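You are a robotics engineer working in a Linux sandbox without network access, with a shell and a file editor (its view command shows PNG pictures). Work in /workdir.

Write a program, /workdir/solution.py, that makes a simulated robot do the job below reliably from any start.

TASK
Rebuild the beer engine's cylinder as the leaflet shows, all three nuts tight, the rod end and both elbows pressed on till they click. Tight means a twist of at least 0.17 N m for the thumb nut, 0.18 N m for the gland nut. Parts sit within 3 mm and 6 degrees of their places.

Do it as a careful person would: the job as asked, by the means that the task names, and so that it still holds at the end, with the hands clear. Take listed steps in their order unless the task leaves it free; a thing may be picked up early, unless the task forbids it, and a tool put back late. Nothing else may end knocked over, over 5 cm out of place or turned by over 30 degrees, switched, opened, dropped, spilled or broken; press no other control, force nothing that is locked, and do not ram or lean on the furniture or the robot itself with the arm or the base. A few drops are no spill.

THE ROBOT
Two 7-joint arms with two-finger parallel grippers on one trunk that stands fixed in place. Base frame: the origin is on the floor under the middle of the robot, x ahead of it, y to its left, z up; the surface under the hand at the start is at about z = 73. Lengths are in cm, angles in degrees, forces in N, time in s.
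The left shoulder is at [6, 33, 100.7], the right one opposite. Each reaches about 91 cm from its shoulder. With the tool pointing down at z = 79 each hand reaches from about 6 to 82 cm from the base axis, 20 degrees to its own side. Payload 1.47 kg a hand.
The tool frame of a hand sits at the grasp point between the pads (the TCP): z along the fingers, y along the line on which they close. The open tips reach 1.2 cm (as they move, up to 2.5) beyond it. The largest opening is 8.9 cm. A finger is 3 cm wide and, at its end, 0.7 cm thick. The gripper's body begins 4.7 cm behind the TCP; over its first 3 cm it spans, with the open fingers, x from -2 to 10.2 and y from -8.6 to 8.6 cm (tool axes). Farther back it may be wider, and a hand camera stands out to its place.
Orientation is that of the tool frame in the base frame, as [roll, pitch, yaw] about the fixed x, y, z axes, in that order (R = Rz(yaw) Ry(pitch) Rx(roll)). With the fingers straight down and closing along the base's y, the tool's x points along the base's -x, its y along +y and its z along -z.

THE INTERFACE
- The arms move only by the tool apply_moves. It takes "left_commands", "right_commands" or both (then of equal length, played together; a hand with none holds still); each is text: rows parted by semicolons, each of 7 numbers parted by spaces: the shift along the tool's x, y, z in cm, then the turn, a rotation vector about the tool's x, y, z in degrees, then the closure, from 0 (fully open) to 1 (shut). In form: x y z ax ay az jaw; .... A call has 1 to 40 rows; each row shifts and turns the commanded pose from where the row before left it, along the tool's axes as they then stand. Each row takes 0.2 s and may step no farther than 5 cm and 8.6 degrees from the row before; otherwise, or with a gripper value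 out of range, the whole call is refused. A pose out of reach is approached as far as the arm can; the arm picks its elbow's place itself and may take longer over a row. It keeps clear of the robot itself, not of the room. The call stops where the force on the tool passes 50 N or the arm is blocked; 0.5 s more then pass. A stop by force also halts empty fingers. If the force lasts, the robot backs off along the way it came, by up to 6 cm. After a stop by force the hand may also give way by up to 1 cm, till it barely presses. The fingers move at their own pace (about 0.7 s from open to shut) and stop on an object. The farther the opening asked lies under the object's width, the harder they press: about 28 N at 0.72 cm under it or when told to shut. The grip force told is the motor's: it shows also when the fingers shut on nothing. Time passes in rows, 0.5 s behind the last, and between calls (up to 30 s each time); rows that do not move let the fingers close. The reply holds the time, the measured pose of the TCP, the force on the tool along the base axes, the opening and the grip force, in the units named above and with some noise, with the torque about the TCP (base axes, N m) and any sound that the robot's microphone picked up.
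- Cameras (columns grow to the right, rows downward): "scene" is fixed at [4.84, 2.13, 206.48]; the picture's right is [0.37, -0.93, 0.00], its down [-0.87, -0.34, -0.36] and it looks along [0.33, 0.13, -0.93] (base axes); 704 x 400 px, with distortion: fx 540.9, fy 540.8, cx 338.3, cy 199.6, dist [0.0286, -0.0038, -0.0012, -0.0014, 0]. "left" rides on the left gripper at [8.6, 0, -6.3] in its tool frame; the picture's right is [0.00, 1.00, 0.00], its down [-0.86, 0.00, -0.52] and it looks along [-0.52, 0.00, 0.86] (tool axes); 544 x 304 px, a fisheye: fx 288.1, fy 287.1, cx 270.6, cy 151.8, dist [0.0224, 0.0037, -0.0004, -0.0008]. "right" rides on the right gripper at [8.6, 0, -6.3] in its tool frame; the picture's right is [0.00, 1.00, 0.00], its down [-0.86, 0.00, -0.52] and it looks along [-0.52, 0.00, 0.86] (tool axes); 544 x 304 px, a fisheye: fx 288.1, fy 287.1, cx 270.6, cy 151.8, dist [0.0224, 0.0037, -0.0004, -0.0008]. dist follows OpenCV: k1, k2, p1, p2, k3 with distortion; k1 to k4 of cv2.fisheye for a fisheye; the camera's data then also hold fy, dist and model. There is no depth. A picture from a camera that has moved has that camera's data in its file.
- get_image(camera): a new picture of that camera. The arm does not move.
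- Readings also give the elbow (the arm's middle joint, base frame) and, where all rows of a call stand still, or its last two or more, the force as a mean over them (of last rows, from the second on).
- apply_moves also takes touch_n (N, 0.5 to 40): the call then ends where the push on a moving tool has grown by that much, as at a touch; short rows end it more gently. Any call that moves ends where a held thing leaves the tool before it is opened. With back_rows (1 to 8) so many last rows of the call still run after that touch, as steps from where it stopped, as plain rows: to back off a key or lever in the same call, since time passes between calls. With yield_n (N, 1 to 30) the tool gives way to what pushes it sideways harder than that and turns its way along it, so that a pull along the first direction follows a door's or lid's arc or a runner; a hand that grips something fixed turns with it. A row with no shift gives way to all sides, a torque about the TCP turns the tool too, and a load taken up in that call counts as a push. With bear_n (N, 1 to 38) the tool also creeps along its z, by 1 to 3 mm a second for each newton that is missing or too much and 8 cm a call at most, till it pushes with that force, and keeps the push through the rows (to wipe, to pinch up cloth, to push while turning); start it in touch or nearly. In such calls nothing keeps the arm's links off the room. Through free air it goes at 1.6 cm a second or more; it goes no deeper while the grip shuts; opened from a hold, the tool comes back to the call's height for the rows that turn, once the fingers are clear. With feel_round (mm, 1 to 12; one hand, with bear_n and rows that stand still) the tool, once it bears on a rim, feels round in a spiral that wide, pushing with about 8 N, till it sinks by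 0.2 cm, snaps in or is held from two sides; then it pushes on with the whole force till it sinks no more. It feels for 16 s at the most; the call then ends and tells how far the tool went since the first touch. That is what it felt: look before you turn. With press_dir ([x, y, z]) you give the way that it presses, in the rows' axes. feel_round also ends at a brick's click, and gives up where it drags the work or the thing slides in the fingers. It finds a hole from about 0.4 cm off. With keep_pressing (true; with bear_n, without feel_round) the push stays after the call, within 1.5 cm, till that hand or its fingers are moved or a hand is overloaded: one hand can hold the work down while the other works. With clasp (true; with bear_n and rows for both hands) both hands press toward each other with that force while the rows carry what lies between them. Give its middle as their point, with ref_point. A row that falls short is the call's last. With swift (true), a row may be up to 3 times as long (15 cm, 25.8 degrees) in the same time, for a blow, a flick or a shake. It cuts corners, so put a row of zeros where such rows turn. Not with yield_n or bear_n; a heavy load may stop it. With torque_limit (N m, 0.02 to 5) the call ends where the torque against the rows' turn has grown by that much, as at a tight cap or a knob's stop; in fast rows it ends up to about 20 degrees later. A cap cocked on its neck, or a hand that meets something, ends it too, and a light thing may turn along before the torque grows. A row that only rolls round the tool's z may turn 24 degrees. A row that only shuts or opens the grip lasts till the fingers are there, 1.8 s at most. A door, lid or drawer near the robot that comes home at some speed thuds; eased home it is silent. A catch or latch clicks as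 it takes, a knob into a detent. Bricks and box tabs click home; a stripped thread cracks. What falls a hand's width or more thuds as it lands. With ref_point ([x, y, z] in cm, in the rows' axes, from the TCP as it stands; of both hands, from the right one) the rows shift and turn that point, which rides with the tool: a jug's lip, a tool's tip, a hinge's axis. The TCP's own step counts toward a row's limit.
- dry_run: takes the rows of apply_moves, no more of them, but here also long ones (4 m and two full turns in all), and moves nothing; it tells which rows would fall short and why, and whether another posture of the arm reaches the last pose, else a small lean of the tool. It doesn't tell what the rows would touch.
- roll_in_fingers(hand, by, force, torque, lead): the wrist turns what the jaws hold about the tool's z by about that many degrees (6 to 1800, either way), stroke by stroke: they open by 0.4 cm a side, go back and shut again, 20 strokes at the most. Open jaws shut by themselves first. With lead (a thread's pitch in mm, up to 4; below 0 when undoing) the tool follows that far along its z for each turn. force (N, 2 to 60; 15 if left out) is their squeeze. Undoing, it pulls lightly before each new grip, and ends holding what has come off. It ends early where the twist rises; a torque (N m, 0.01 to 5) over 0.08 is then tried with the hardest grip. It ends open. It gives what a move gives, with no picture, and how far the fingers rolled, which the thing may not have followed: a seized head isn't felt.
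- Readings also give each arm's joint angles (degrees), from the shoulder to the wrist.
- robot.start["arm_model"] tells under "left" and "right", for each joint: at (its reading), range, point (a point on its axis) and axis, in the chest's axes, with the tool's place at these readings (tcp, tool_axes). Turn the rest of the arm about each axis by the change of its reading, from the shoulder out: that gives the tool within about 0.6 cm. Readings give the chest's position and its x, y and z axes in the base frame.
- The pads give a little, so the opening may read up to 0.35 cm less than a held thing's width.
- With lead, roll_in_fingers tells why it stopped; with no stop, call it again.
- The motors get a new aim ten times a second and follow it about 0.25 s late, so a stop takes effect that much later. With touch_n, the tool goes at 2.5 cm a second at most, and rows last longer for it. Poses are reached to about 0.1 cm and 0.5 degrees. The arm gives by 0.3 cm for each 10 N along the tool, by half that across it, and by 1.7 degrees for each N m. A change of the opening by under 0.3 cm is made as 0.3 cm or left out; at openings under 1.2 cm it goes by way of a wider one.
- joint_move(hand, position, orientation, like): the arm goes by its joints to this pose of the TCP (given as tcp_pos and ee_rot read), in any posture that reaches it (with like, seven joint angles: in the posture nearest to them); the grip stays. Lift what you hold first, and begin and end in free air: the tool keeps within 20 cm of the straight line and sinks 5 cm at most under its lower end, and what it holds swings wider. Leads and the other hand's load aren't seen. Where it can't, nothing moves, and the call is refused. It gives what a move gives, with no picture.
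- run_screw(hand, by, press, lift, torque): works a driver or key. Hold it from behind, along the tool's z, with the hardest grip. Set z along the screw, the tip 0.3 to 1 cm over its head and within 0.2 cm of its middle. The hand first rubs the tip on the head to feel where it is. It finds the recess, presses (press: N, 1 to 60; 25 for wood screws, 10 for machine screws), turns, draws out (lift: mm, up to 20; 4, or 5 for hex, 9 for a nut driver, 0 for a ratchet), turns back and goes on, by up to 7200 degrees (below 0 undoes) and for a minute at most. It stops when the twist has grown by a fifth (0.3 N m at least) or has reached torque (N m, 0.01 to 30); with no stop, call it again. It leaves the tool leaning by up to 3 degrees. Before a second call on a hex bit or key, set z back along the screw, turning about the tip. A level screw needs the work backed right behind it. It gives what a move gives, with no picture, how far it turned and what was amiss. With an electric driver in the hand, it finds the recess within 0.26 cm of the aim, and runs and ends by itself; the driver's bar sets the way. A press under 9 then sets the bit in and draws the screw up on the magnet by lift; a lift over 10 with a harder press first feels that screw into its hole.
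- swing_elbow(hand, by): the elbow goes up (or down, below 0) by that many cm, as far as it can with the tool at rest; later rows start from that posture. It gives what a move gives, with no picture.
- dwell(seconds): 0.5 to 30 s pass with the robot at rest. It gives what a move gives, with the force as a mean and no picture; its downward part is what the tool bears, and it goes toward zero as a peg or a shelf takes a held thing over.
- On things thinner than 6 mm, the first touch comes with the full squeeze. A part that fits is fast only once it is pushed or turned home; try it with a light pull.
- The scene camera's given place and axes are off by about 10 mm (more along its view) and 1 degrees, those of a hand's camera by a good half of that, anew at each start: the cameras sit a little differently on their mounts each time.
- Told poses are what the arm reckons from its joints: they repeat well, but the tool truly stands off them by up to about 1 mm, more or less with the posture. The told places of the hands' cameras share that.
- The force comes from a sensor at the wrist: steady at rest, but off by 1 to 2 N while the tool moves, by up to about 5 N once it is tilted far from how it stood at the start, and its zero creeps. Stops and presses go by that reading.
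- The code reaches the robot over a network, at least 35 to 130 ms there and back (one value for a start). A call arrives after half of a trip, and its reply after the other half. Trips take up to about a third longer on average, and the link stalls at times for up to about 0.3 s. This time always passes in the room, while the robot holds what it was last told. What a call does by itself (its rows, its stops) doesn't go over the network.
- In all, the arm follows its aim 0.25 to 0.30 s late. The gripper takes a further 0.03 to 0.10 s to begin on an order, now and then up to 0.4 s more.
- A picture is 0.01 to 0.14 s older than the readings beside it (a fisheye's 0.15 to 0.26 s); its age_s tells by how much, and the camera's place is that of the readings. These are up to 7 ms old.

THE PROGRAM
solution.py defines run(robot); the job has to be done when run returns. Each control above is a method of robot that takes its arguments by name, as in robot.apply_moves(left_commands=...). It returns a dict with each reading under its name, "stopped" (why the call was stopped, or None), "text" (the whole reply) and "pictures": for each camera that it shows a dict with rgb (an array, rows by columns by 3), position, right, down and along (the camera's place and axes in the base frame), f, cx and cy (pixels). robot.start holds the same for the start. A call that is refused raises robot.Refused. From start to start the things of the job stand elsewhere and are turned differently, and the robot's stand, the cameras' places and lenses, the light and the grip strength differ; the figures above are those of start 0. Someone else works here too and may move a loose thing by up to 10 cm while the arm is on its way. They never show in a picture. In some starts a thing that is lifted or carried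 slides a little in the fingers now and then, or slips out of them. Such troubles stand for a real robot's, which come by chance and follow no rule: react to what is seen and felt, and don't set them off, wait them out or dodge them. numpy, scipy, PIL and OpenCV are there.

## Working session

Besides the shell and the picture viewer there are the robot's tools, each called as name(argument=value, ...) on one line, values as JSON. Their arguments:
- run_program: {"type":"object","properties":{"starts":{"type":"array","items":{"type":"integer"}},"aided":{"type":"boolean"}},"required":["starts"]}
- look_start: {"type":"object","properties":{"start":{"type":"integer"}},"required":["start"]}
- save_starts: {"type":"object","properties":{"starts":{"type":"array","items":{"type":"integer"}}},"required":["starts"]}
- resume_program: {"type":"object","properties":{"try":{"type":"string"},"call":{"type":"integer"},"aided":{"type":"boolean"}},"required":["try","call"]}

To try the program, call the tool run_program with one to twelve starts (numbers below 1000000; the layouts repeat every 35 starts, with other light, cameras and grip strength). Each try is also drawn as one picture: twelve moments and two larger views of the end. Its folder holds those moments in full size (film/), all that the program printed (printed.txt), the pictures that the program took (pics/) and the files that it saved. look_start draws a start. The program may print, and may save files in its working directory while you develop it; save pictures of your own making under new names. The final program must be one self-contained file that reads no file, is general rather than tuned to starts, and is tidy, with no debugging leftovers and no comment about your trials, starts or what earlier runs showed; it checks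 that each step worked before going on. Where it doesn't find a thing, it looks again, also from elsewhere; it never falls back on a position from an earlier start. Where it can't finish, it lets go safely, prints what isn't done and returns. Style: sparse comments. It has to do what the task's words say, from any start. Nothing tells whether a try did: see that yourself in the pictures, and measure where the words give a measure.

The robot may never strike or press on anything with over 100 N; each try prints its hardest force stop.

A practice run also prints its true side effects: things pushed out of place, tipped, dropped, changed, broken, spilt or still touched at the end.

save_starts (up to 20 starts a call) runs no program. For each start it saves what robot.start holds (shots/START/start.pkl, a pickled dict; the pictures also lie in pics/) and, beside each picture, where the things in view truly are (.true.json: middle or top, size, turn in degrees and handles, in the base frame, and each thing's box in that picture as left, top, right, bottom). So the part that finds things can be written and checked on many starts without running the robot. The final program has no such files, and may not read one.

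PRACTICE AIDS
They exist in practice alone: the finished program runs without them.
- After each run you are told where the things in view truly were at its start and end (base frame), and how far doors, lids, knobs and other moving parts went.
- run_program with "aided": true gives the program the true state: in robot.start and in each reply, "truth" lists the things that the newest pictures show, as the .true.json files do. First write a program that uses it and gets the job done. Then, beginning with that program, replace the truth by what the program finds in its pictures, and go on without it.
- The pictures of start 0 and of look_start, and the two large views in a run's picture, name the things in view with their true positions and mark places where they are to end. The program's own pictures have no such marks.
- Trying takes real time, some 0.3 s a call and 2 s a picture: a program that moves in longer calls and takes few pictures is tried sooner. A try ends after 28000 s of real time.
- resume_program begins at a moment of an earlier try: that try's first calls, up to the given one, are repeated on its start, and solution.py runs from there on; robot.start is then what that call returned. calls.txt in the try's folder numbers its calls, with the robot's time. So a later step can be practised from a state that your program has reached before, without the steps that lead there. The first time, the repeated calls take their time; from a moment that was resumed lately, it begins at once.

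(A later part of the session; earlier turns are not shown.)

```bash
cd /workdir; cat src/f_find.py src/g_cell.py
```

```text
# ---------------------------------------------------------------- finding things

def tones(shot):
    """Red over green, blue over green and brightness, as logarithms and relative to the bench."""
    if not hasattr(shot, "tones"):
        L = np.log(shot.smooth + 12)
        u, v, g = L[..., 0] - L[..., 1], L[..., 2] - L[..., 1], L[..., 1]
        bench = (u < 0.04) & (u > -0.3) & (v < -0.17) & (v > -0.55) & (g > 3.8)
        if bench.sum() < 500:
            bench = np.ones_like(bench)
        for _ in range(2):
            middle = [np.median(a[bench]) for a in (u, v, g)]
            bench = (abs(u - middle[0]) < 0.08) & (abs(v - middle[1]) < 0.12) & (g > 3.8) | (bench & (bench.sum() < 500))
        shot.tones = np.dstack([u - middle[0], v - middle[1], g - middle[2]]).astype(np.float32)
    return shot.tones


def glassy(shot):
    """The picture with its faint bluish tinges brought out."""
    u, v, g = np.moveaxis(tones(shot), -1, 0)
    image = np.dstack([500 * v, 300 * (v - u), 220 * g])
    return np.maximum(image + 100 - cv2.GaussianBlur(image, (0, 0), 8), 0)


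def ramp(x, low, high):
    return np.clip((x - low) / (high - low), 0, 1)


def foreign(t):
    """Near 1 where the tones are not the bench's, lit or shaded."""
    u, v, g = np.moveaxis(t, -1, 0)
    shade = ramp(-g, 0.1, 1.0)
    return np.max([ramp(u - 0.1 * shade, 0.05, 0.13), ramp(v - 0.1 * shade, 0.09, 0.2), ramp(-v, 0.2, 0.35)], axis=0)


def tint(t, colour):
    """Near 1 where the tones are those of the colour."""
    u, v, g = np.moveaxis(t, -1, 0)
    plain = ramp(u + v, 0.08, 0.2) * ramp(-abs(u - 0.1), -0.2, -0.12) * ramp(-v, -0.45, -0.33)
    return {
        "purple": lambda: ramp(u, 0.08, 0.25) * ramp(v, 0.22, 0.42),
        "blue": lambda: ramp(v - u, 0.2, 0.6) * ramp(-u, -0.08, 0.03),
        "red": lambda: ramp(u, 0.2, 0.55) * ramp(v + 0.18 * u, -0.08, 0.04) * ramp(-v, -0.35, -0.2),
        "orange": lambda: ramp(u, 0.12, 0.3) * ramp(-v - 0.1 * u, -0.02, 0.08) * ramp(u + v, -0.1, 0.05),
        "yellow": lambda: ramp(-v, 0.1, 0.35) * ramp(-v - u, -0.05, 0.1),
        "brass": lambda: np.maximum(tint(t, "yellow"), 0.8 * tint(t, "white")),
        "white": lambda: plain * ramp(g, -0.45, -0.05),
        "black": lambda: plain * ramp(-g, 0, 0.4),
        "steel": lambda: plain,
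        "glass": lambda: ramp(v - u, 0, 0.1) * ramp(-v, -0.35, -0.2) * ramp(-g, -0.15, 0.05),
        "bench": lambda: ramp(-u, -0.1, -0.05) * ramp(-abs(v), -0.2, -0.1) * ramp(g, -1.6, -1.2),
    }[colour]()


LOOKS = {
    "top end": ("white", 1.3), "piston": ("white", 2.2), "inlet elbow": ("blue", 0.9), "outlet elbow": ("red", 0.9),
    "rod seal": ("purple", 0.8), "piston flap": ("orange", 0.7), "barrel seal": ("black", 0.5),
    "thumb nut": ("black", 1.3), "gland nut": ("brass", 1.8), "inlet valve": ("yellow", 1.7),
    "rod end": ("steel", 0.9), "barrel": ("glass", 4),
}


class Plan:
    """A level grid of places, in the axes of the given frame."""

    def __init__(self, origin, xs, ys, cell):
        self.origin, self.cell = origin, cell
        X, Y = np.meshgrid(np.arange(*xs, cell), np.arange(*ys, cell), indexing="ij")
        self.P = carry(origin, np.stack([X, Y, 0 * X], -1))

    def view(self, shot, image, height):
        uv = shot.pixel(self.P + height * UP)
        return sample(image, uv), shot.sees(uv).astype(np.float32)

    def blend(self, shots, colour, height, farthest=70):
        """How much of the colour the shots agree on at that height, and where they see anything."""
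        total, weights = 0, 0
        for s in shots:
            values, seen = self.view(s, colour(tones(s)) if callable(colour) else tint(tones(s), colour), height)
            far = np.linalg.norm(self.P - s.place()[:3, 3], axis=-1)
            weight = seen * (far < farthest) * (30 / np.maximum(far, 25)) ** 3
            total, weights = total + values * weight, weights + weight
        return (total / (weights + 1e-6)).astype(np.float32), (weights > 0).astype(np.float32)

    def patch(self, reach):
        ticks = np.arange(-int(reach / self.cell), int(reach / self.cell) + 1) * self.cell
        return np.meshgrid(ticks, ticks, indexing="ij")


def mean_under(values, seen, mask):
    mask = (mask / mask.sum()).astype(np.float32)
    cover = cv2.filter2D(seen, -1, mask, borderType=cv2.BORDER_CONSTANT)
    return cv2.filter2D(values * seen, -1, mask, borderType=cv2.BORDER_CONSTANT) / np.maximum(cover, 1e-3), cover


def peaks(score, count, spacing):
    score, found = score.copy(), []
    for _ in range(count):
        i, j = np.unravel_index(score.argmax(), score.shape)
        found.append((float(score[i, j]), i, j))
        score[max(i - spacing, 0):i + spacing + 1, max(j - spacing, 0):j + spacing + 1] = -9
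    return found


def level_fit(shots, solids, pose, spread=(2, 2, 0.05, 5), reaches=(5, 4, 3, 2, 2, 1.5), **how):
    """Fits place and yaw of a body that keeps its tilt."""
    def posed(x):
        return nudged(pose, np.r_[x[:3], 0, 0, x[3]])

    sights = [Sight(s, solids, lambda x, back=inv(s.place()): back @ posed(x), **how) for s in shots]
    fit = Fit(sights, np.zeros(4), spread, reaches)
    fit.pose = posed(fit.x)
    return fit


def spot_bottom_end(shots):
    """Rough pose of the bottom end: its plate and the wooden block before it stand out from the bench."""
    plan = Plan(shift(z=BENCH), (10, 110), (-90, 90), 0.6)
    views = [plan.view(s, foreign(tones(s)), 1.5) for s in shots]
    seen = sum(w for _, w in views)
    values = sum(v * w for v, w in views) / np.maximum(seen, 1)
    seen = np.minimum(seen, 1)
    X, Y = plan.patch(28)
    guesses = []
    for yaw in range(-90, 91, 6):
        x, y, _ = np.moveaxis(carry(spin(z=-yaw), np.stack([X, Y, 0 * X], -1)), -1, 0)
        plate = np.maximum(abs(x + 1.2) - 7.5, abs(y) - 7.9)
        block = np.maximum(abs(x + 20) - 2.25, abs(y) - 8)
        terms = [(1, plate < -0.6), (-1, (plate > 1.2) & (plate < 3.5)), (0.6, block < -0.4), (-0.6, (block > 1) & (block < 3))]
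        score = 0
        for weight, mask in terms:
            mean, cover = mean_under(values, seen, mask)
            score = score + weight * (0.5 + (mean - 0.5) * ramp(cover, 0.1, 0.6))
        top, i, j = peaks(score, 1, 1)[0]
        guesses.append((top, frame(plan.P[i, j]) @ spin(z=yaw)))
    guesses.sort(key=lambda g: -g[0])
    fits = [level_fit([s], BOTTOM_END, pose, (2, 2, 0.5, 5), (9, 8, 7, 6, 5, 4, 3, 2, 2, 1.5))
            for _, pose in guesses[:3] for s in shots]
    return max(fits, key=lambda f: f.share * min(f.count, 300))


def spot_leaflet(shots, base):
    """The leaflet is the wide white sheet that stands behind the bottom end."""
    plan = Plan(base, (0, 55), (-60, 50), 0.6)
    values, seen = plan.blend(shots, "white", 0.3, 90)
    X, Y = plan.patch(30)
    guesses = []
    for yaw in range(-30, 31, 3):
        x, y, _ = np.moveaxis(carry(spin(z=-yaw), np.stack([X, Y, 0 * X], -1)), -1, 0)
        sheet = (x > 0.3) & (x < 3) & (abs(y) < 21)
        before = (x > -3) & (x < -0.6) & (abs(y) < 21)
        beside = (abs(x) < 2.5) & (abs(y) > 23.5) & (abs(y) < 28)
        white, cover = mean_under(values, seen, sheet)
        score = white * cover - mean_under(values, seen, before)[0] - 0.5 * mean_under(values, seen, beside)[0]
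        top, i, j = peaks(score, 1, 1)[0]
        guesses.append((top, frame(plan.P[i, j], base[:3, :3]) @ spin(z=yaw) @ spin(y=LEAFLET_LEAN)))
    return level_fit(shots, LEAFLET, max(guesses, key=lambda g: g[0])[1], (2, 2, 0.05, 3), (14, 10, 8, 6, 4, 3, 2))


def rests(thing, step=15):
    """The ways in which a part can lie on the bench."""
    if thing.name.endswith("elbow"):
        turns = [spin(y=90) @ spin(z=side * 102) for side in (1, -1)]
    elif thing.name == "rod end":
        turns = [spin(y=97) @ spin(z=180)]
    else:
        turns = [np.eye(4)]
    poses = []
    for T in turns:
        balls, middle = thing.balls(T), carry(T, thing.middle)
        T = shift(-middle[0], -middle[1], -(balls[:, 2] - balls[:, 3]).min()) @ T
        poses += [spin(z=yaw) @ T for yaw in range(0, 360, 360 if thing.round and abs(T[2, 2]) > 0.9 else step)]
    return poses


def free_fit(shots, thing, pose, spread=(0.3, 0.1, 3, 10), reaches=(4, 3, 2, 2, 1.5), screens=()):
    """Fits a part's pose; spread is that of its place, height, tilt and heading."""
    middle = carry(pose, thing.middle)

    def posed(x):
        return frame(middle + x[:3], turn(x[3:])) @ frame(-middle) @ pose

    sights = [Sight(s, thing.solids, lambda x, back=inv(s.place()): back @ posed(x), screens, thing.name == "barrel")
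              for s in shots]
    for s in sights if thing.name == "barrel" else ():
        s.image = glassy(s.shot)
    place, height, tilt, head = spread
    upright = thing.round and abs(pose[2, 2]) > 0.9
    fit = Fit(sights, np.zeros(6), (place, place, height, tilt, tilt, 0 if upright else head), reaches)
    fit.pose = posed(fit.x)
    return fit


def best_views(shots, P, count):
    """The nearest shots that show the points."""
    shots = [s for s in shots if s.sees(s.pixel(P)).mean() > 0.85]
    return sorted(shots, key=lambda s: norm(s.place()[:3, 3] - P.mean(0)))[:count]


def colour_match(shots, thing, pose):
    P = carry(pose, thing.core)
    shares = []
    for s in shots:
        uv = s.pixel(P)
        uv = uv[s.sees(uv)]
        if len(uv):
            shares.append(tint(sample(tones(s), uv[:, None]), LOOKS[thing.name][0]).mean())
    return float(np.mean(shares)) if shares else 0.0


def judged_fit(shots, thing, pose, spread, **how):
    fit = free_fit(shots, thing, pose, spread, **how)
    fit.merit = fit.share * math.sqrt(0.1 + colour_match(shots, thing, fit.pose))
    return fit


def tumbled_fit(shots, thing, pose):
    """Tries a small part in every attitude near its place, for one that leans on something or has fallen over."""
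    chance = np.random.default_rng(1)
    maps = [np.maximum(tint(tones(s), LOOKS[thing.name][0]), 0.6 * s.blind).astype(np.float32) for s in shots]
    middle = thing.core.mean(0)
    skin = thing.skin[::1 + len(thing.skin) // 70, :3] - middle
    R = Rotation.random(1500, random_state=1).as_matrix()
    p = carry(pose, middle) + chance.normal(0, 0.15, (1500, 3))
    for spread in (14, 9, 5, 0):
        P = p[:, None] + 0.94 * skin @ R.transpose(0, 2, 1)
        score = np.mean([sample(m, s.pixel(P)).mean(1) for s, m in zip(shots, maps)], 0)
        order = np.argsort(0.2 * np.maximum(BENCH - P[..., 2].min(1), 0) - score)
        keep = []
        for k in order[:400]:
            axes = [2] if thing.round else [0, 2]
            if len(keep) < 30 and all(abs(R[k][:, axes] - R[n][:, axes]).max() > 0.3 for n in keep):
                keep.append(k)
        best = [frame(p[k], R[k]) @ frame(-middle) for k in keep[:6]]
        wobble = chance.normal(0, 1, (len(keep), 30, 6)) * spread * (np.arange(30) > 0)[:, None]
        R = Rotation.from_rotvec(wobble[..., :3].reshape(-1, 3), degrees=True).as_matrix() @ np.repeat(R[keep], 30, 0)
        p = np.repeat(p[keep], 30, 0) + 0.015 * wobble[..., 3:].reshape(-1, 3)
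    return max((judged_fit(shots, thing, T, (0.3, 0.3, 12, 12)) for T in best), key=lambda f: f.merit)


def glass_map(shots, plan):
    """High where the barrel stands: it tinges what lies behind it blue, and its upper rim most of all."""
    def ridges(t):
        blue = np.ascontiguousarray(t[..., 1])
        return ramp(cv2.morphologyEx(blue, cv2.MORPH_TOPHAT, np.ones((11, 11), np.uint8)), 0.015, 0.08)

    r = np.hypot(*plan.patch(4.5))
    terms = [(2, ridges, 11.3, (r > 2.1) & (r < 2.65), (r > 2.9) & (r < 3.6))]
    terms += [(1, lambda t: tint(t, "glass"), height, r < 2.4, (r > 3.3) & (r < 4.4)) for height in (1.5, 6)]
    score = 0
    for weight, response, height, inside, around in terms:
        values, seen = plan.blend(shots, response, height)
        mean, cover = mean_under(values, seen, inside)
        score = score + weight * (mean - mean_under(values, seen, around)[0]) * (cover > 0.6)
    return score / 3


def overlap(thing, pose, others):
    """How much of the part would lie inside the others."""
    P = carry(pose, thing.core)
    inside = np.zeros(len(P), bool)
    for other in others:
        if other.pose is not None and norm(other.centre - P.mean(0)) < 22:
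            inside |= depth_in(other.solids, carry(inv(other.pose), P)) < 0.25
    return inside.mean()


def sighting(shots, plan, allowed, thing, others):
    """The best fit of a part anywhere on the plan: first by its colour and outline, then by its edges."""
    colour, height = LOOKS[thing.name]
    poses, scores = rests(thing), []
    if colour == "glass":
        scores.append(glass_map(shots, plan) * allowed)
    else:
        values, seen = plan.blend(shots, colour, height)
        X, Y = plan.patch(9 if thing.name == "top end" else 4.5)
        for T in poses:
            depth = depth_in(thing.solids, carry(inv(T), np.stack([X, Y, 0 * X + height - 0.15], -1)))
            inside, cover = mean_under(values, seen, depth < 0)
            around, _ = mean_under(values, seen, (depth > 0.35) & (depth < 1.0))
            scores.append((inside - around) * (cover > 0.6) * allowed)
    scores, fits, spots = np.array(scores), [], []
    small = thing.skin[:, 2].max() < 4
    spread = (0.4, 0.25, 7, 12) if small else (0.5, 0.03, 0.3, 6)
    for top, i, j in peaks(scores.max(0), 25, int(1.5 / plan.cell)):
        if top < 0.06 or len(spots) > 4 or (spots and top < 0.55 * spots[0]):
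            break
        i0, j0 = max(i - 3, 0), max(j - 3, 0)
        near = scores[:, i0:i + 4, j0:j + 4]
        for rank, k in enumerate(np.argsort(-near.max((1, 2)))[:4]):
            di, dj = np.unravel_index(near[k].argmax(), near[k].shape)
            pose = frame(plan.P[i0 + di, j0 + dj], plan.origin[:3, :3]) @ poses[k]
            views = best_views(shots, carry(pose, thing.core) * (1, 1, 0) + (BENCH + height) * UP, 5)
            if not views or overlap(thing, pose, others) > 0.45:
                break
            fit = judged_fit(views, thing, pose, spread, reaches=(5, 4, 3, 2, 2, 1.5))
            if overlap(thing, fit.pose, others) < 0.45:
                fits.append((fit, views))
                spots += [top] * (rank == 0)
        if fits and max(f.share for f, _ in fits) > 0.72:
            break
    if not fits:
        return None
    fit, views = max(fits, key=lambda f: f[0].merit)
    if small and fit.share < 0.62:
        other = tumbled_fit(views, thing, fit.pose)
        return other if other.merit > fit.merit + 0.04 else fit
    return fit


def bench_top(shots, plan):
    """Which places of the plan lie on the bench."""
    values, seen = plan.blend(shots, "bench", 0, 90)
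    green = cv2.morphologyEx((values > 0.6).astype(np.uint8), cv2.MORPH_OPEN, np.ones((15, 15), np.uint8))
    _, labels, stats, _ = cv2.connectedComponentsWithStats(green)
    hull = cv2.convexHull(cv2.findNonZero((labels == 1 + stats[1:, cv2.CC_STAT_AREA].argmax()).astype(np.uint8)))
    return cv2.fillConvexPoly(np.zeros_like(green), hull, 1)


# ---------------------------------------------------------------- the workplace

def calibrate(shots, pose):
    """Fits the mount of a hand's camera together with the bottom end's pose as that hand finds it."""
    def posed(x):
        return nudged(pose, np.r_[x[6:9], 0, 0, x[9]])

    mount = shots[0].mount
    x, told = np.r_[mount, 0, 0, 0, 0], np.zeros(10)
    spread = [0.6, 0.6, 1, 0.6, 0.6, 0.6, 2, 2, 0.04, 3]
    sights = [Sight(s, BOTTOM_END, lambda x, s=s: inv(s.place(x[:6])) @ posed(x)) for s in shots]
    for s in sights:
        alone = level_fit([s.shot], BOTTOM_END, pose, (2, 2, 1, 3), (14, 12, 10, 8, 7, 6, 5, 4, 3, 2, 2, 1.5))
        s.outline(x)
        s.target = s.shot.pixel(carry(alone.pose, s.P))
        s.weight = np.full(len(s.P), float(alone.share > 0.45 and alone.count > 120))
    x = Fit(sights, x, spread, (6, 4), told, matched=True).x
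    sights += [Sight(s, BLOCK, lambda x, s=s: inv(s.place(x[:6])) @ posed(x) @ shift(BLOCK_X)) for s in shots]
    x = Fit(sights, x, spread, (5, 4, 3, 2), told).x
    sights += [Sight(s, FINGER_EDGES, lambda x, s=s: inv(s.place(x[:6])) @ s.tool, clear=True, masked=False)
               for s in shots]
    fit = Fit(sights, x, spread, (5, 4, 3, 2, 2, 1.5, 1.5), told)
    mount[:] = fit.x[:6]
    for s in shots:
        s.mask_fingers()
    fit.pose = posed(fit.x)
    return fit


class Cell:
    def __init__(self, robot):
        self.robot, self.reply = robot, robot.start
        chest = frame(self.reply["chest position"], np.array(self.reply["chest axes"], float).T)
        self.hands = [Hand(self, name, robot.start["arm_model"][name], chest) for name in HANDS]
        self.workers, self.clicks = [], 0
        self.floor = BENCH + 24
        self.plan = self.top = None
        self.base, self.block = Thing("bottom end", BOTTOM_END), Thing("block", BLOCK)
        self.leaflet, self.tower = Thing("leaflet", LEAFLET, gap=1.0), Thing("finished cylinder", TOWER)
        self.parts = [Thing(name) for name in LOOKS for _ in range(1 + (name in ("barrel seal", "thumb nut")))]
        self.things = [self.base, self.block, self.leaflet] + self.parts + [self.tower]

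    def call(self, name, **arguments):
        reply = getattr(self.robot, name)(**arguments)
        if "left_tcp_pos" in reply:
            self.reply = reply
        heard = reply["text"].partition("heard:")[2].partition("\n")[0]
        self.clicks += "click" in heard or "snap" in heard
        return reply

    def balls(self, skip=()):
        return np.vstack([np.zeros((0, 4))] + [t.balls() for t in self.things if t.pose is not None and t not in skip])

    def headroom(self):
        """The height of the TCP that clears the tall parts while they are loose, wherever they stand."""
        return BENCH + max([p.skin[:, 2].max() + 4 for p in self.parts if p.loose and p.pose is not None] + [0])

    def overview(self):
        return Shot(self.call("get_image", camera="scene")["pictures"]["scene"], np.zeros(6))

    def find_bottom_end(self):
        pictures = self.robot.start["pictures"]
        shots = [Shot(pictures["scene"], np.zeros(6))] + [Shot(pictures[h.name], h.mount, h.pose) for h in self.hands]
        fit = spot_bottom_end(shots)
        if fit.share < 0.5:
            for hand in self.hands:
                hand.park()
            fit = spot_bottom_end([self.overview()] + [hand.shoot() for hand in self.hands])
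        if fit.share < 0.4:
            raise Trouble("the bottom end is not to be seen")
        self.base.pose = frame((*fit.pose[:2, 3], BENCH), fit.pose[:3, :3])

    def look_down(self, hand, target, yaw, pitch=0):
        """A picture of the target from above the tallest things, taken as nearly as asked."""
        yaw = heading(target - hand.chain.shoulder) + hand.side * yaw
        yaws = yaw + np.arange(-45, 46, 15)
        views = hand.viewpoints(target, (30, 33, 36, 40, 44), yaws, np.arange(-10, 51, 10))
        views = [v for v in views if v[1][2, 3] > BENCH + 28]
        views.sort(key=lambda v: v[0][0] / 3 + abs(v[0][1] - yaw) / 12 + abs(v[0][2] - pitch) / 10 - 2 * v[2])
        for _, pose, _ in views[:3]:
            if hand.plan(pose) is not None:
                hand.travel(pose)
                return [hand.shoot()]
        return []

    def survey(self):
        self.find_bottom_end()
        self.workers = [h for h in self.hands if apart(frame(h.chain.shoulder), self.base.pose) < 80]
        shots = []
        for hand in self.workers:
            hand.other.park()
            mine = []
            for yaw, pitch in ((45, 0), (90, 20), (135, 0), (180, 20), (225, 10), (270, 20)):
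                mine += self.look_down(hand, self.base.pose[:3, 3] + 4 * UP, yaw, pitch)
            for x, y, yaw in ((-14, -18, 180), (10, -18, 90), (10, 28, 90), (-14, 28, 180), (-12, 24, 45), (-12, -16, 45)):
                target = carry(self.base.pose, (x, y, 0))
                if self.nearest(target) is hand:
                    mine += self.look_down(hand, target, yaw, 15)
            if len(mine) < 3:
                raise Trouble(f"the {hand.name} hand cannot look at the bench")
            hand.base = self.base.pose = calibrate(mine, self.base.pose).pose
            shots += mine
        self.leaflet.pose = spot_leaflet(shots, self.base.pose).pose
        self.block.pose = level_fit(shots, BLOCK, self.base.pose @ shift(BLOCK_X), (0.5, 0.5, 0.02, 1)).pose
        self.plan = Plan(self.base.pose, (-36, 34), (-42, 58), 0.2)
        self.top = bench_top(shots, self.plan)
        self.identify(self.parts, shots)
        self.seek([part for part in self.parts if part.pose is None])

    def nearest(self, target):
        return min(self.workers, key=lambda h: norm(h.chain.shoulder[:2] - target[:2]))

    def identify(self, parts, shots, near=None):
        """Finds the parts in the shots; those that do not show are left without a pose."""
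        allowed = cv2.dilate(self.top, np.ones((11, 11), np.uint8))
        if near is not None:
            allowed = allowed * (np.linalg.norm(self.plan.P[..., :2] - near[:2], axis=-1) < 16)
        for part in parts:
            part.pose = None
        for part in parts:
            for s in shots:
                s.mask_fingers()
                if part.name != "barrel":
                    s.mask_sheet(self.leaflet.pose, (-21.6, -0.3), (21.6, 30.5))
            others = [t for t in self.things if t is not part and t is not self.leaflet]
            fit = sighting(shots, self.plan, allowed, part, others)
            if fit is not None and fit.merit > (0.2 if part.name == "barrel" else 0.3):
                part.pose = fit.pose
        tall = [p for p in self.parts if p.pose is None and p.name in ("piston", "barrel")]
        self.floor = BENCH + (24 if tall else 5 if any(p.pose is None for p in self.parts) else 0)

    def seek(self, parts):
        """Looks for parts round where they were, then all over the bench."""
        wide = [carry(self.base.pose, (x, y, 0)) for y in (-20, 8, 36) for x in (-14, 12)]
        last = parts[0].centre if len(parts) == 1 and parts[0].pose is not None else None
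        for near, targets, yaws in ((last, [last], (60, 150, 240)), (None, wide, (110, 220))):
            if not parts or targets[0] is None:
                continue
            self.floor = max(self.floor, BENCH + 24 * any(p.name in ("piston", "barrel") for p in parts))
            shots = []
            for target in targets:
                hand = self.nearest(target)
                hand.other.park()
                for yaw in yaws:
                    shots += self.look_down(hand, np.r_[target[:2], BENCH], yaw, 15)
            if shots:
                self.identify(parts, shots, near)
                parts = [p for p in parts if p.pose is None]
        if parts:
            raise Trouble("not found: " + ", ".join(p.name for p in parts))
```

```bash
cd /workdir; cat src/h_grips.py src/i_plan.py
```

```text
# ---------------------------------------------------------------- ways to hold the parts

class Grip:
    """The tool's pose in a part's frame: the pads close on point, with pad = (x, distance from the tips) on it."""

    def __init__(self, width, point, yaw=0.0, pitch=0.0, pad=(0.0, 0.0), cost=0.0, play=1.1):
        R = (tool_pose((0, 0, 0), yaw) @ spin(y=pitch))[:3, :3]
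        self.pose = frame(point - R @ (pad[0], 0, tip_reach(width) - pad[1]), R)
        self.width, self.gap, self.slack = width, width + play, max(width + 0.6, 1.25)
        self.pitch, self.cost = pitch, cost

    @property
    def low(self):
        """The height of the fingers' lowest corner in the part's frame."""
        return carry(self.pose, (0, 0, tip_reach(self.width)))[2] - 1.5 * abs(self.pose[2, 0])


def tip_grip(width, low, pitch, yaw=0.0, cost=0.0):
    """A grip of something low, with the fingers' lowest corner at that height."""
    corner = -np.clip(pitch / 15, -1, 1) * (0.9 if abs(pitch) < 55 else 0.6)
    point = (low + (1.5 - abs(corner)) * math.sin(math.radians(abs(pitch)))) * UP
    return Grip(width, point, yaw, pitch, (corner, 0), cost + abs(pitch) / 45 + 0.15 * (pitch < 0))


def wall_grip(side, pitch):
    """A pinch of a barrel seal's wall, one finger inside it; pitched, only the pads' corners reach down."""
    if pitch == 0:
        return Grip(0.95, np.array([0, 2.46 * side, 0.15]))
    return Grip(0.56, np.array([0, 2.66 * side, 0.12]), 0, pitch, (-1.45, 0), pitch / 45, 1.2)


def lying_grips(part, pose, cramped=False):
    """Grips across and along a part that lies in this pose; cramped adds narrow, shallow and off-centre ones."""
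    balls, found = skin(part.solids, 0.15), []
    ways = [(0.12, 0, 1.1)] + [(lift, slide, 0.55) for lift in (0.12, 0.4, 0.64) for slide in (0, 0.9, -0.9) if cramped]
    for yaw in (0, 180, 90, 270):
        level = spin(z=-yaw - heading(pose[:3, 2])) @ frame(R=part.variants(pose)[0][:3, :3])
        P, r = carry(level, balls[:, :3]), balls[:, 3]
        sides = [side * P[:, 1] + r for side in (1, -1)]
        touch = np.mean([P[reach > reach.max() - 0.06].mean(0) for reach in sides], 0)
        width, ground = sides[0].max() + sides[1].max(), (P[:, 2] - r).min()
        for pitch, (lift, slide, play) in product((1, 12, -12, 25, -25, -35, 35, 45, 55), ways) if width < 7 else ():
            slope, sense, height = math.tan(math.radians(abs(pitch))), np.sign(pitch), touch[2] - ground - lift
            aside = min(1.5, height * (1 / slope - slope) / 2) + slide
            if slide and not 0.3 - height * slope < aside < min(2.6, (height - 0.25) / slope):
                continue
            corner = np.array([touch[0] + sense * aside, (sides[0].max() - sides[1].max()) / 2, ground + lift])
            cost = abs(pitch) / 90 + 0.5 * (yaw % 180 > 0) + 1.5 * (lift - 0.12) + abs(slide) / 2 + (1.1 - play)
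            grip = Grip(width, corner, 0, pitch, (-1.5 * sense, 0), cost, play)
            grip.pose = inv(level) @ grip.pose
            grip.pitch = between(grip.pose[:3, 2], -UP)
            found.append(grip)
    return found


def elbow_grips():
    """Lying, an elbow is held between spout and back, clear of its stem; standing, by the sides of its body."""
    found = []
    for side in (1, -1):
        up = turn((0, 0, 78 * side))[:, 0]
        for pitch in (55, 62, 70, 78, -25, -32, -40, -48):
            corner = 0.755 * side * np.cross(UP, up) - 0.78 * up + (0.72 + 3 * math.sin(math.radians(abs(pitch)))) * UP
            found.append(Grip(3.29, corner, heading(up) + 180 * (pitch < 0), pitch, (1.5 * np.sign(pitch), 0),
                              0.3 * (pitch < 0) + max(pitch - 62, 0) / 30))
        for pitch in (63, 70):
            found.append(tip_grip(3.29, 1.25, pitch, 101 * side, 1.0))
            found[-1].pose[:3, 3] += turn((0, 0, 11 * side)) @ (-0.755, 0, 0)
    standing = (0, 10, -10, 20, -20, 30, -30, -34, -38, -42, 40, 50, 60, 66, 72)
    return found + [tip_grip(1.78, 1.3, pitch, yaw) for yaw in (0, 180) for pitch in standing]


def rod_end_grips(part):
    lying = [grip for grip in lying_grips(part, rests(part)[0]) if grip.width < 2 and grip.pitch < 90]
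    for grip in lying:
        grip.cost = abs(grip.pitch - 50) / 60
    return lying + [tip_grip(1.88, 0.25, pitch) for pitch in PITCHES]


PITCHES = (0, 10, -10, 20, -20, 30, 40, 50)
WAISTS = {"inlet valve": (1.42, 1.8), "piston flap": (3.38, 0.12), "thumb nut": (2.43, 0.6),
          "rod seal": (1.76, 0.4), "gland nut": (3.36, 0.8)}
SQUEEZES = {"piston flap": 0.4, "rod seal": 0.45}


def grips(part):
    name = part.name
    if name in WAISTS:
        return [tip_grip(*WAISTS[name], pitch) for pitch in PITCHES]
    if name == "barrel seal":
        return [wall_grip(side, pitch) for side in (1, -1) for pitch in (0, 30, 40, 50, 58)]
    if name == "barrel":
        return [Grip(5.38, 9.7 * UP, 0, p, (0, 1.3), abs(p) / 60, 1.6) for p in PITCHES + (-30, -40)]
    if name == "piston":
        return [Grip(1.0, z * UP, 0, p, (0, 1.4), abs(p) / 60 + (19 - z) / 10, 2.5)
                for z in (19, 16.5) for p in PITCHES + (-30, -40, 65)]
    if name == "top end":
        return [tip_grip(2.56, 2.6 - min(abs(pitch), 20) / 40, pitch, yaw, 0.4 * abs(math.sin(math.radians(yaw))))
                for yaw in range(0, 360, 30) for pitch in (0, 15, 30, 45)]
    return rod_end_grips(part) if name == "rod end" else elbow_grips()


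class Seat:
    """Where a part goes, in the bottom end's frame.

    catches: heights above the seat at which the part meets an edge that it has to pass.
    release, rise: the heights above the seat at which it is let go and from which it is lowered.
    host: the thing that takes it, if not the bottom end. force: how hard it may be pushed past the last edge.
    """

    def __init__(self, poses, catches=(), release=0.0, rise=None, host=None, force=0, rolls=(0,), allows=None):
        self.poses, self.catches, self.release, self.host, self.force = poses, catches, release, host, force
        self.rolls, self.allows = rolls, allows or (lambda grip: True)
        self.worth = np.zeros(len(poses))
        self.rise = rise or max([release, *catches]) + 0.7


class Move:
    """A hand, a grip, the tool's pose for taking a part, and the part's pose on its seat."""

    def __init__(self, score, hand, grip, take, seat, end):
        self.score, self.hand, self.grip, self.take, self.seat, self.end = score, hand, grip, take, seat, end


# ---------------------------------------------------------------- choosing hand, grip and way

HOVER, CLOSE = 7.0, 3.7
BARRED = -99.0


class Planner(Cell):
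    def rate(self, hand, ways, opening, balls):
        """Scores ways (lists of tool poses) by the arm's ease and by the room round the hand."""
        ways = np.array(ways)
        scores = np.full(len(ways), BARRED)
        tips = ways[..., 2, 3] + ways[..., 2, 2] * tip_reach(opening)
        lowest = (tips - 1.5 * abs(ways[..., 2, 0]) - opening / 2 * abs(ways[..., 2, 1])).min(1)
        near = balls[(np.linalg.norm(balls[:, :2] - ways[0, 0, :2, 3], axis=1) < 28) | (balls[:, 2] > BENCH + 8)]
        near = np.vstack([near, hand.other.column()])
        fair = (lowest > BENCH - 0.1) & (ways[:, 0, 2, 2] < 0.1)
        for T in hand.missed:
            fair &= (abs(ways - T)[..., :3, :] @ (1, 1, 1, 0.15)).sum(-1).min(1) > 1.2
        tried = np.flatnonzero(fair)
        tried = tried[hand.clearance(ways[tried, 0], opening, near) > 0.08]
        if not len(tried):
            return scores
        q, short = hand.chain.solve(ways[tried].reshape(-1, 4, 4))
        eases = hand.chain.ease(q, short).reshape(len(tried), -1).min(1)
        for i, ease, postures in zip(tried, eases, q.reshape(len(tried), -1, 7)):
            if ease > 0 and np.ptp(postures[:, 6]) < 200:
                room = hand.clearance(ways[i], opening, near, postures).min()
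                if room > 0.08:
                    scores[i] = min(ease, 1) + 1.2 * min(room, 0.8) + 0.1 * min(room, 2) - abs(postures[0, 6]) / 1000
        return scores

    def takes(self, hand, part, grip, poses):
        """For each pose of the part, the score of taking it with this grip and the tool's best pose."""
        tools = np.array([part.variants(pose) for pose in poses]) @ grip.pose
        ways = [[T, T @ shift(z=-2), T @ shift(z=-4.5), T @ shift(z=-HOVER), above(T, 3)] for T in tools.reshape(-1, 4, 4)]
        scores = self.rate(hand, ways, grip.gap, self.balls([part])).reshape(len(poses), -1)
        return scores.max(1), tools[np.arange(len(poses)), scores.argmax(1)]

    def seats(self, hand, part, grip, seat):
        """The score of seating the part with this grip, and the best of the seat's poses."""
        if not seat.allows(grip):
            return BARRED, None
        options = [(T, worth) for pose, worth in zip(seat.poses, seat.worth) if worth > BARRED / 2
                   for T in part.variants(pose)]
        heights = np.linspace(seat.release, seat.rise + 1, 2 + int((seat.rise - seat.release) / 2.5))
        ways = []
        for T, _ in options:
            T = hand.base @ T
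            way = [above(T @ spin(z=roll) @ grip.pose, seat.release) for roll in seat.rolls]
            ways.append(way + [above(T @ grip.pose, z) for z in heights] + [way[0] @ shift(z=-HOVER)])
        scores = self.rate(hand, ways, grip.slack, self.balls([part])) + [worth for _, worth in options]
        return scores.max(), options[scores.argmax()][0]

    def choose(self, part, seat, more=()):
        """The best single move that brings the part to the seat."""
        best = None
        for grip in sorted([*grips(part), *more], key=lambda g: g.cost):
            if best is not None and best.score > 4.3 + seat.worth.max() - grip.cost:
                break
            for hand in self.workers if seat.allows(grip) else ():
                taking, take = self.takes(hand, part, grip, [part.pose])
                if taking[0] > BARRED / 2:
                    seating, end = self.seats(hand, part, grip, seat)
                    score = taking[0] + seating - grip.cost
                    if score > (BARRED / 2 if best is None else best.score):
                        best = Move(score, hand, grip, take[0], seat, end)
        return best

    def ends(self, part, seat):
        """The hands and grips that can seat the part, with their scores."""
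        found = [(hand, grip, self.seats(hand, part, grip, seat)[0] - grip.cost)
                 for grip in grips(part) for hand in self.workers]
        return [f for f in found if f[2] > BARRED / 2]

    def stopover(self, part, seat, ends):
        """The seat, with each of its poses worth what the best move onward from it scores."""
        seat.worth = np.full(len(seat.poses), BARRED)
        for hand, grip, score in ends:
            seat.worth = np.maximum(seat.worth, self.takes(hand, part, grip, [hand.base @ T for T in seat.poses])[0] + score)
        return seat if seat.worth.max() > BARRED / 2 else None

    def holes(self, part):
        """An elbow's holes in the wooden block, where it stands to be gripped anew."""
        block = inv(self.base.pose) @ self.block.pose
        poses = [block @ shift(0, y, BLOCK_TOP - STEM) @ spin(z=yaw)
                 for y in ((0,) if part.name == "inlet elbow" else (-6, 6)) for yaw in range(0, 360, 15)]
        return Seat(poses, [STEM], release=0.6, host=self.block)

    def free_spots(self, part, count=4):
        """Empty places on the bench, in the bottom end's frame, that the arms reach with ease."""
        P = self.plan.P[::10, ::10].reshape(-1, 3)
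        inside = cv2.distanceTransform(np.pad(self.top, 1), cv2.DIST_L2, 3)[1:-1, 1:-1][::10, ::10].ravel() * self.plan.cell
        balls = self.balls([part])[::3]
        room = cdist(P[:, :2], balls[:, :2]).min(1) - np.hypot(*part.skin[:, :2].T).max()
        far = np.array([np.linalg.norm(P[:, :2] - h.chain.shoulder[:2], axis=1) for h in self.workers])
        local = carry(inv(self.base.pose), P)
        score = np.minimum(room, 10) + np.minimum(inside, 10) / 2 - abs(far - 50).min(0) / 3 - np.maximum(far - 66, 0).max(0) / 2
        score[(room < 3.5) | (inside < 3 + np.hypot(*part.skin[:, :2].T).max()) | (local[:, 0] > 12)] = BARRED
        spots = []
        while len(spots) < count and score.max() > BARRED:
            spots.append(shift(*local[score.argmax(), :2]))
            score[np.linalg.norm(P - P[score.argmax()], axis=1) < 12] = BARRED
        return spots

    def move_aside(self, part, ends):
        """A move to a free place on the bench from which one of the ends can go on."""
        more = lying_grips(part, part.pose, True) if abs(part.pose[2, 2]) < 0.6 else ()
        for spot in self.free_spots(part) if ends else ():
            rest = self.stopover(part, Seat([spot @ T for T in rests(part, 30)]), ends)
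            move = rest and self.choose(part, rest, more)
            if move:
                return move
        return None

    def next_move(self, part, seat):
        """The move to the seat, or else to a place from which the seat can be reached."""
        if part.name.endswith("elbow") and part.pose[2, 2] < 0.9:
            seat = self.stopover(part, self.holes(part), self.ends(part, seat))
        move = seat and (self.choose(part, seat) or self.move_aside(part, self.ends(part, seat)))
        if not move:
            raise Trouble(f"no grip for the {part.name}")
        return move

    def in_the_way(self, part):
        """Whether the part lies on a flat one, or could hardly be taken once the cylinder stands."""
        for flat in self.parts:
            if flat is not part and flat.name in ("barrel seal", "piston flap") and part.centre[2] > flat.centre[2]:
                if cdist(part.balls()[:, :2], flat.pose[None, :2, 3]).min() < flat.solids[0].outline[0, 1] - 0.1:
                    return True
        if part.name in ("inlet valve", "barrel", "piston"):
            return False
        self.tower.pose = self.base.pose
        more = lying_grips(part, part.pose) if abs(part.pose[2, 2]) < 0.6 else []
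        handy = any(self.takes(hand, part, grip, [part.pose])[0][0] > 0.9 for grip in grips(part) + more for hand in self.workers)
        self.tower.pose = None
        return not handy
```

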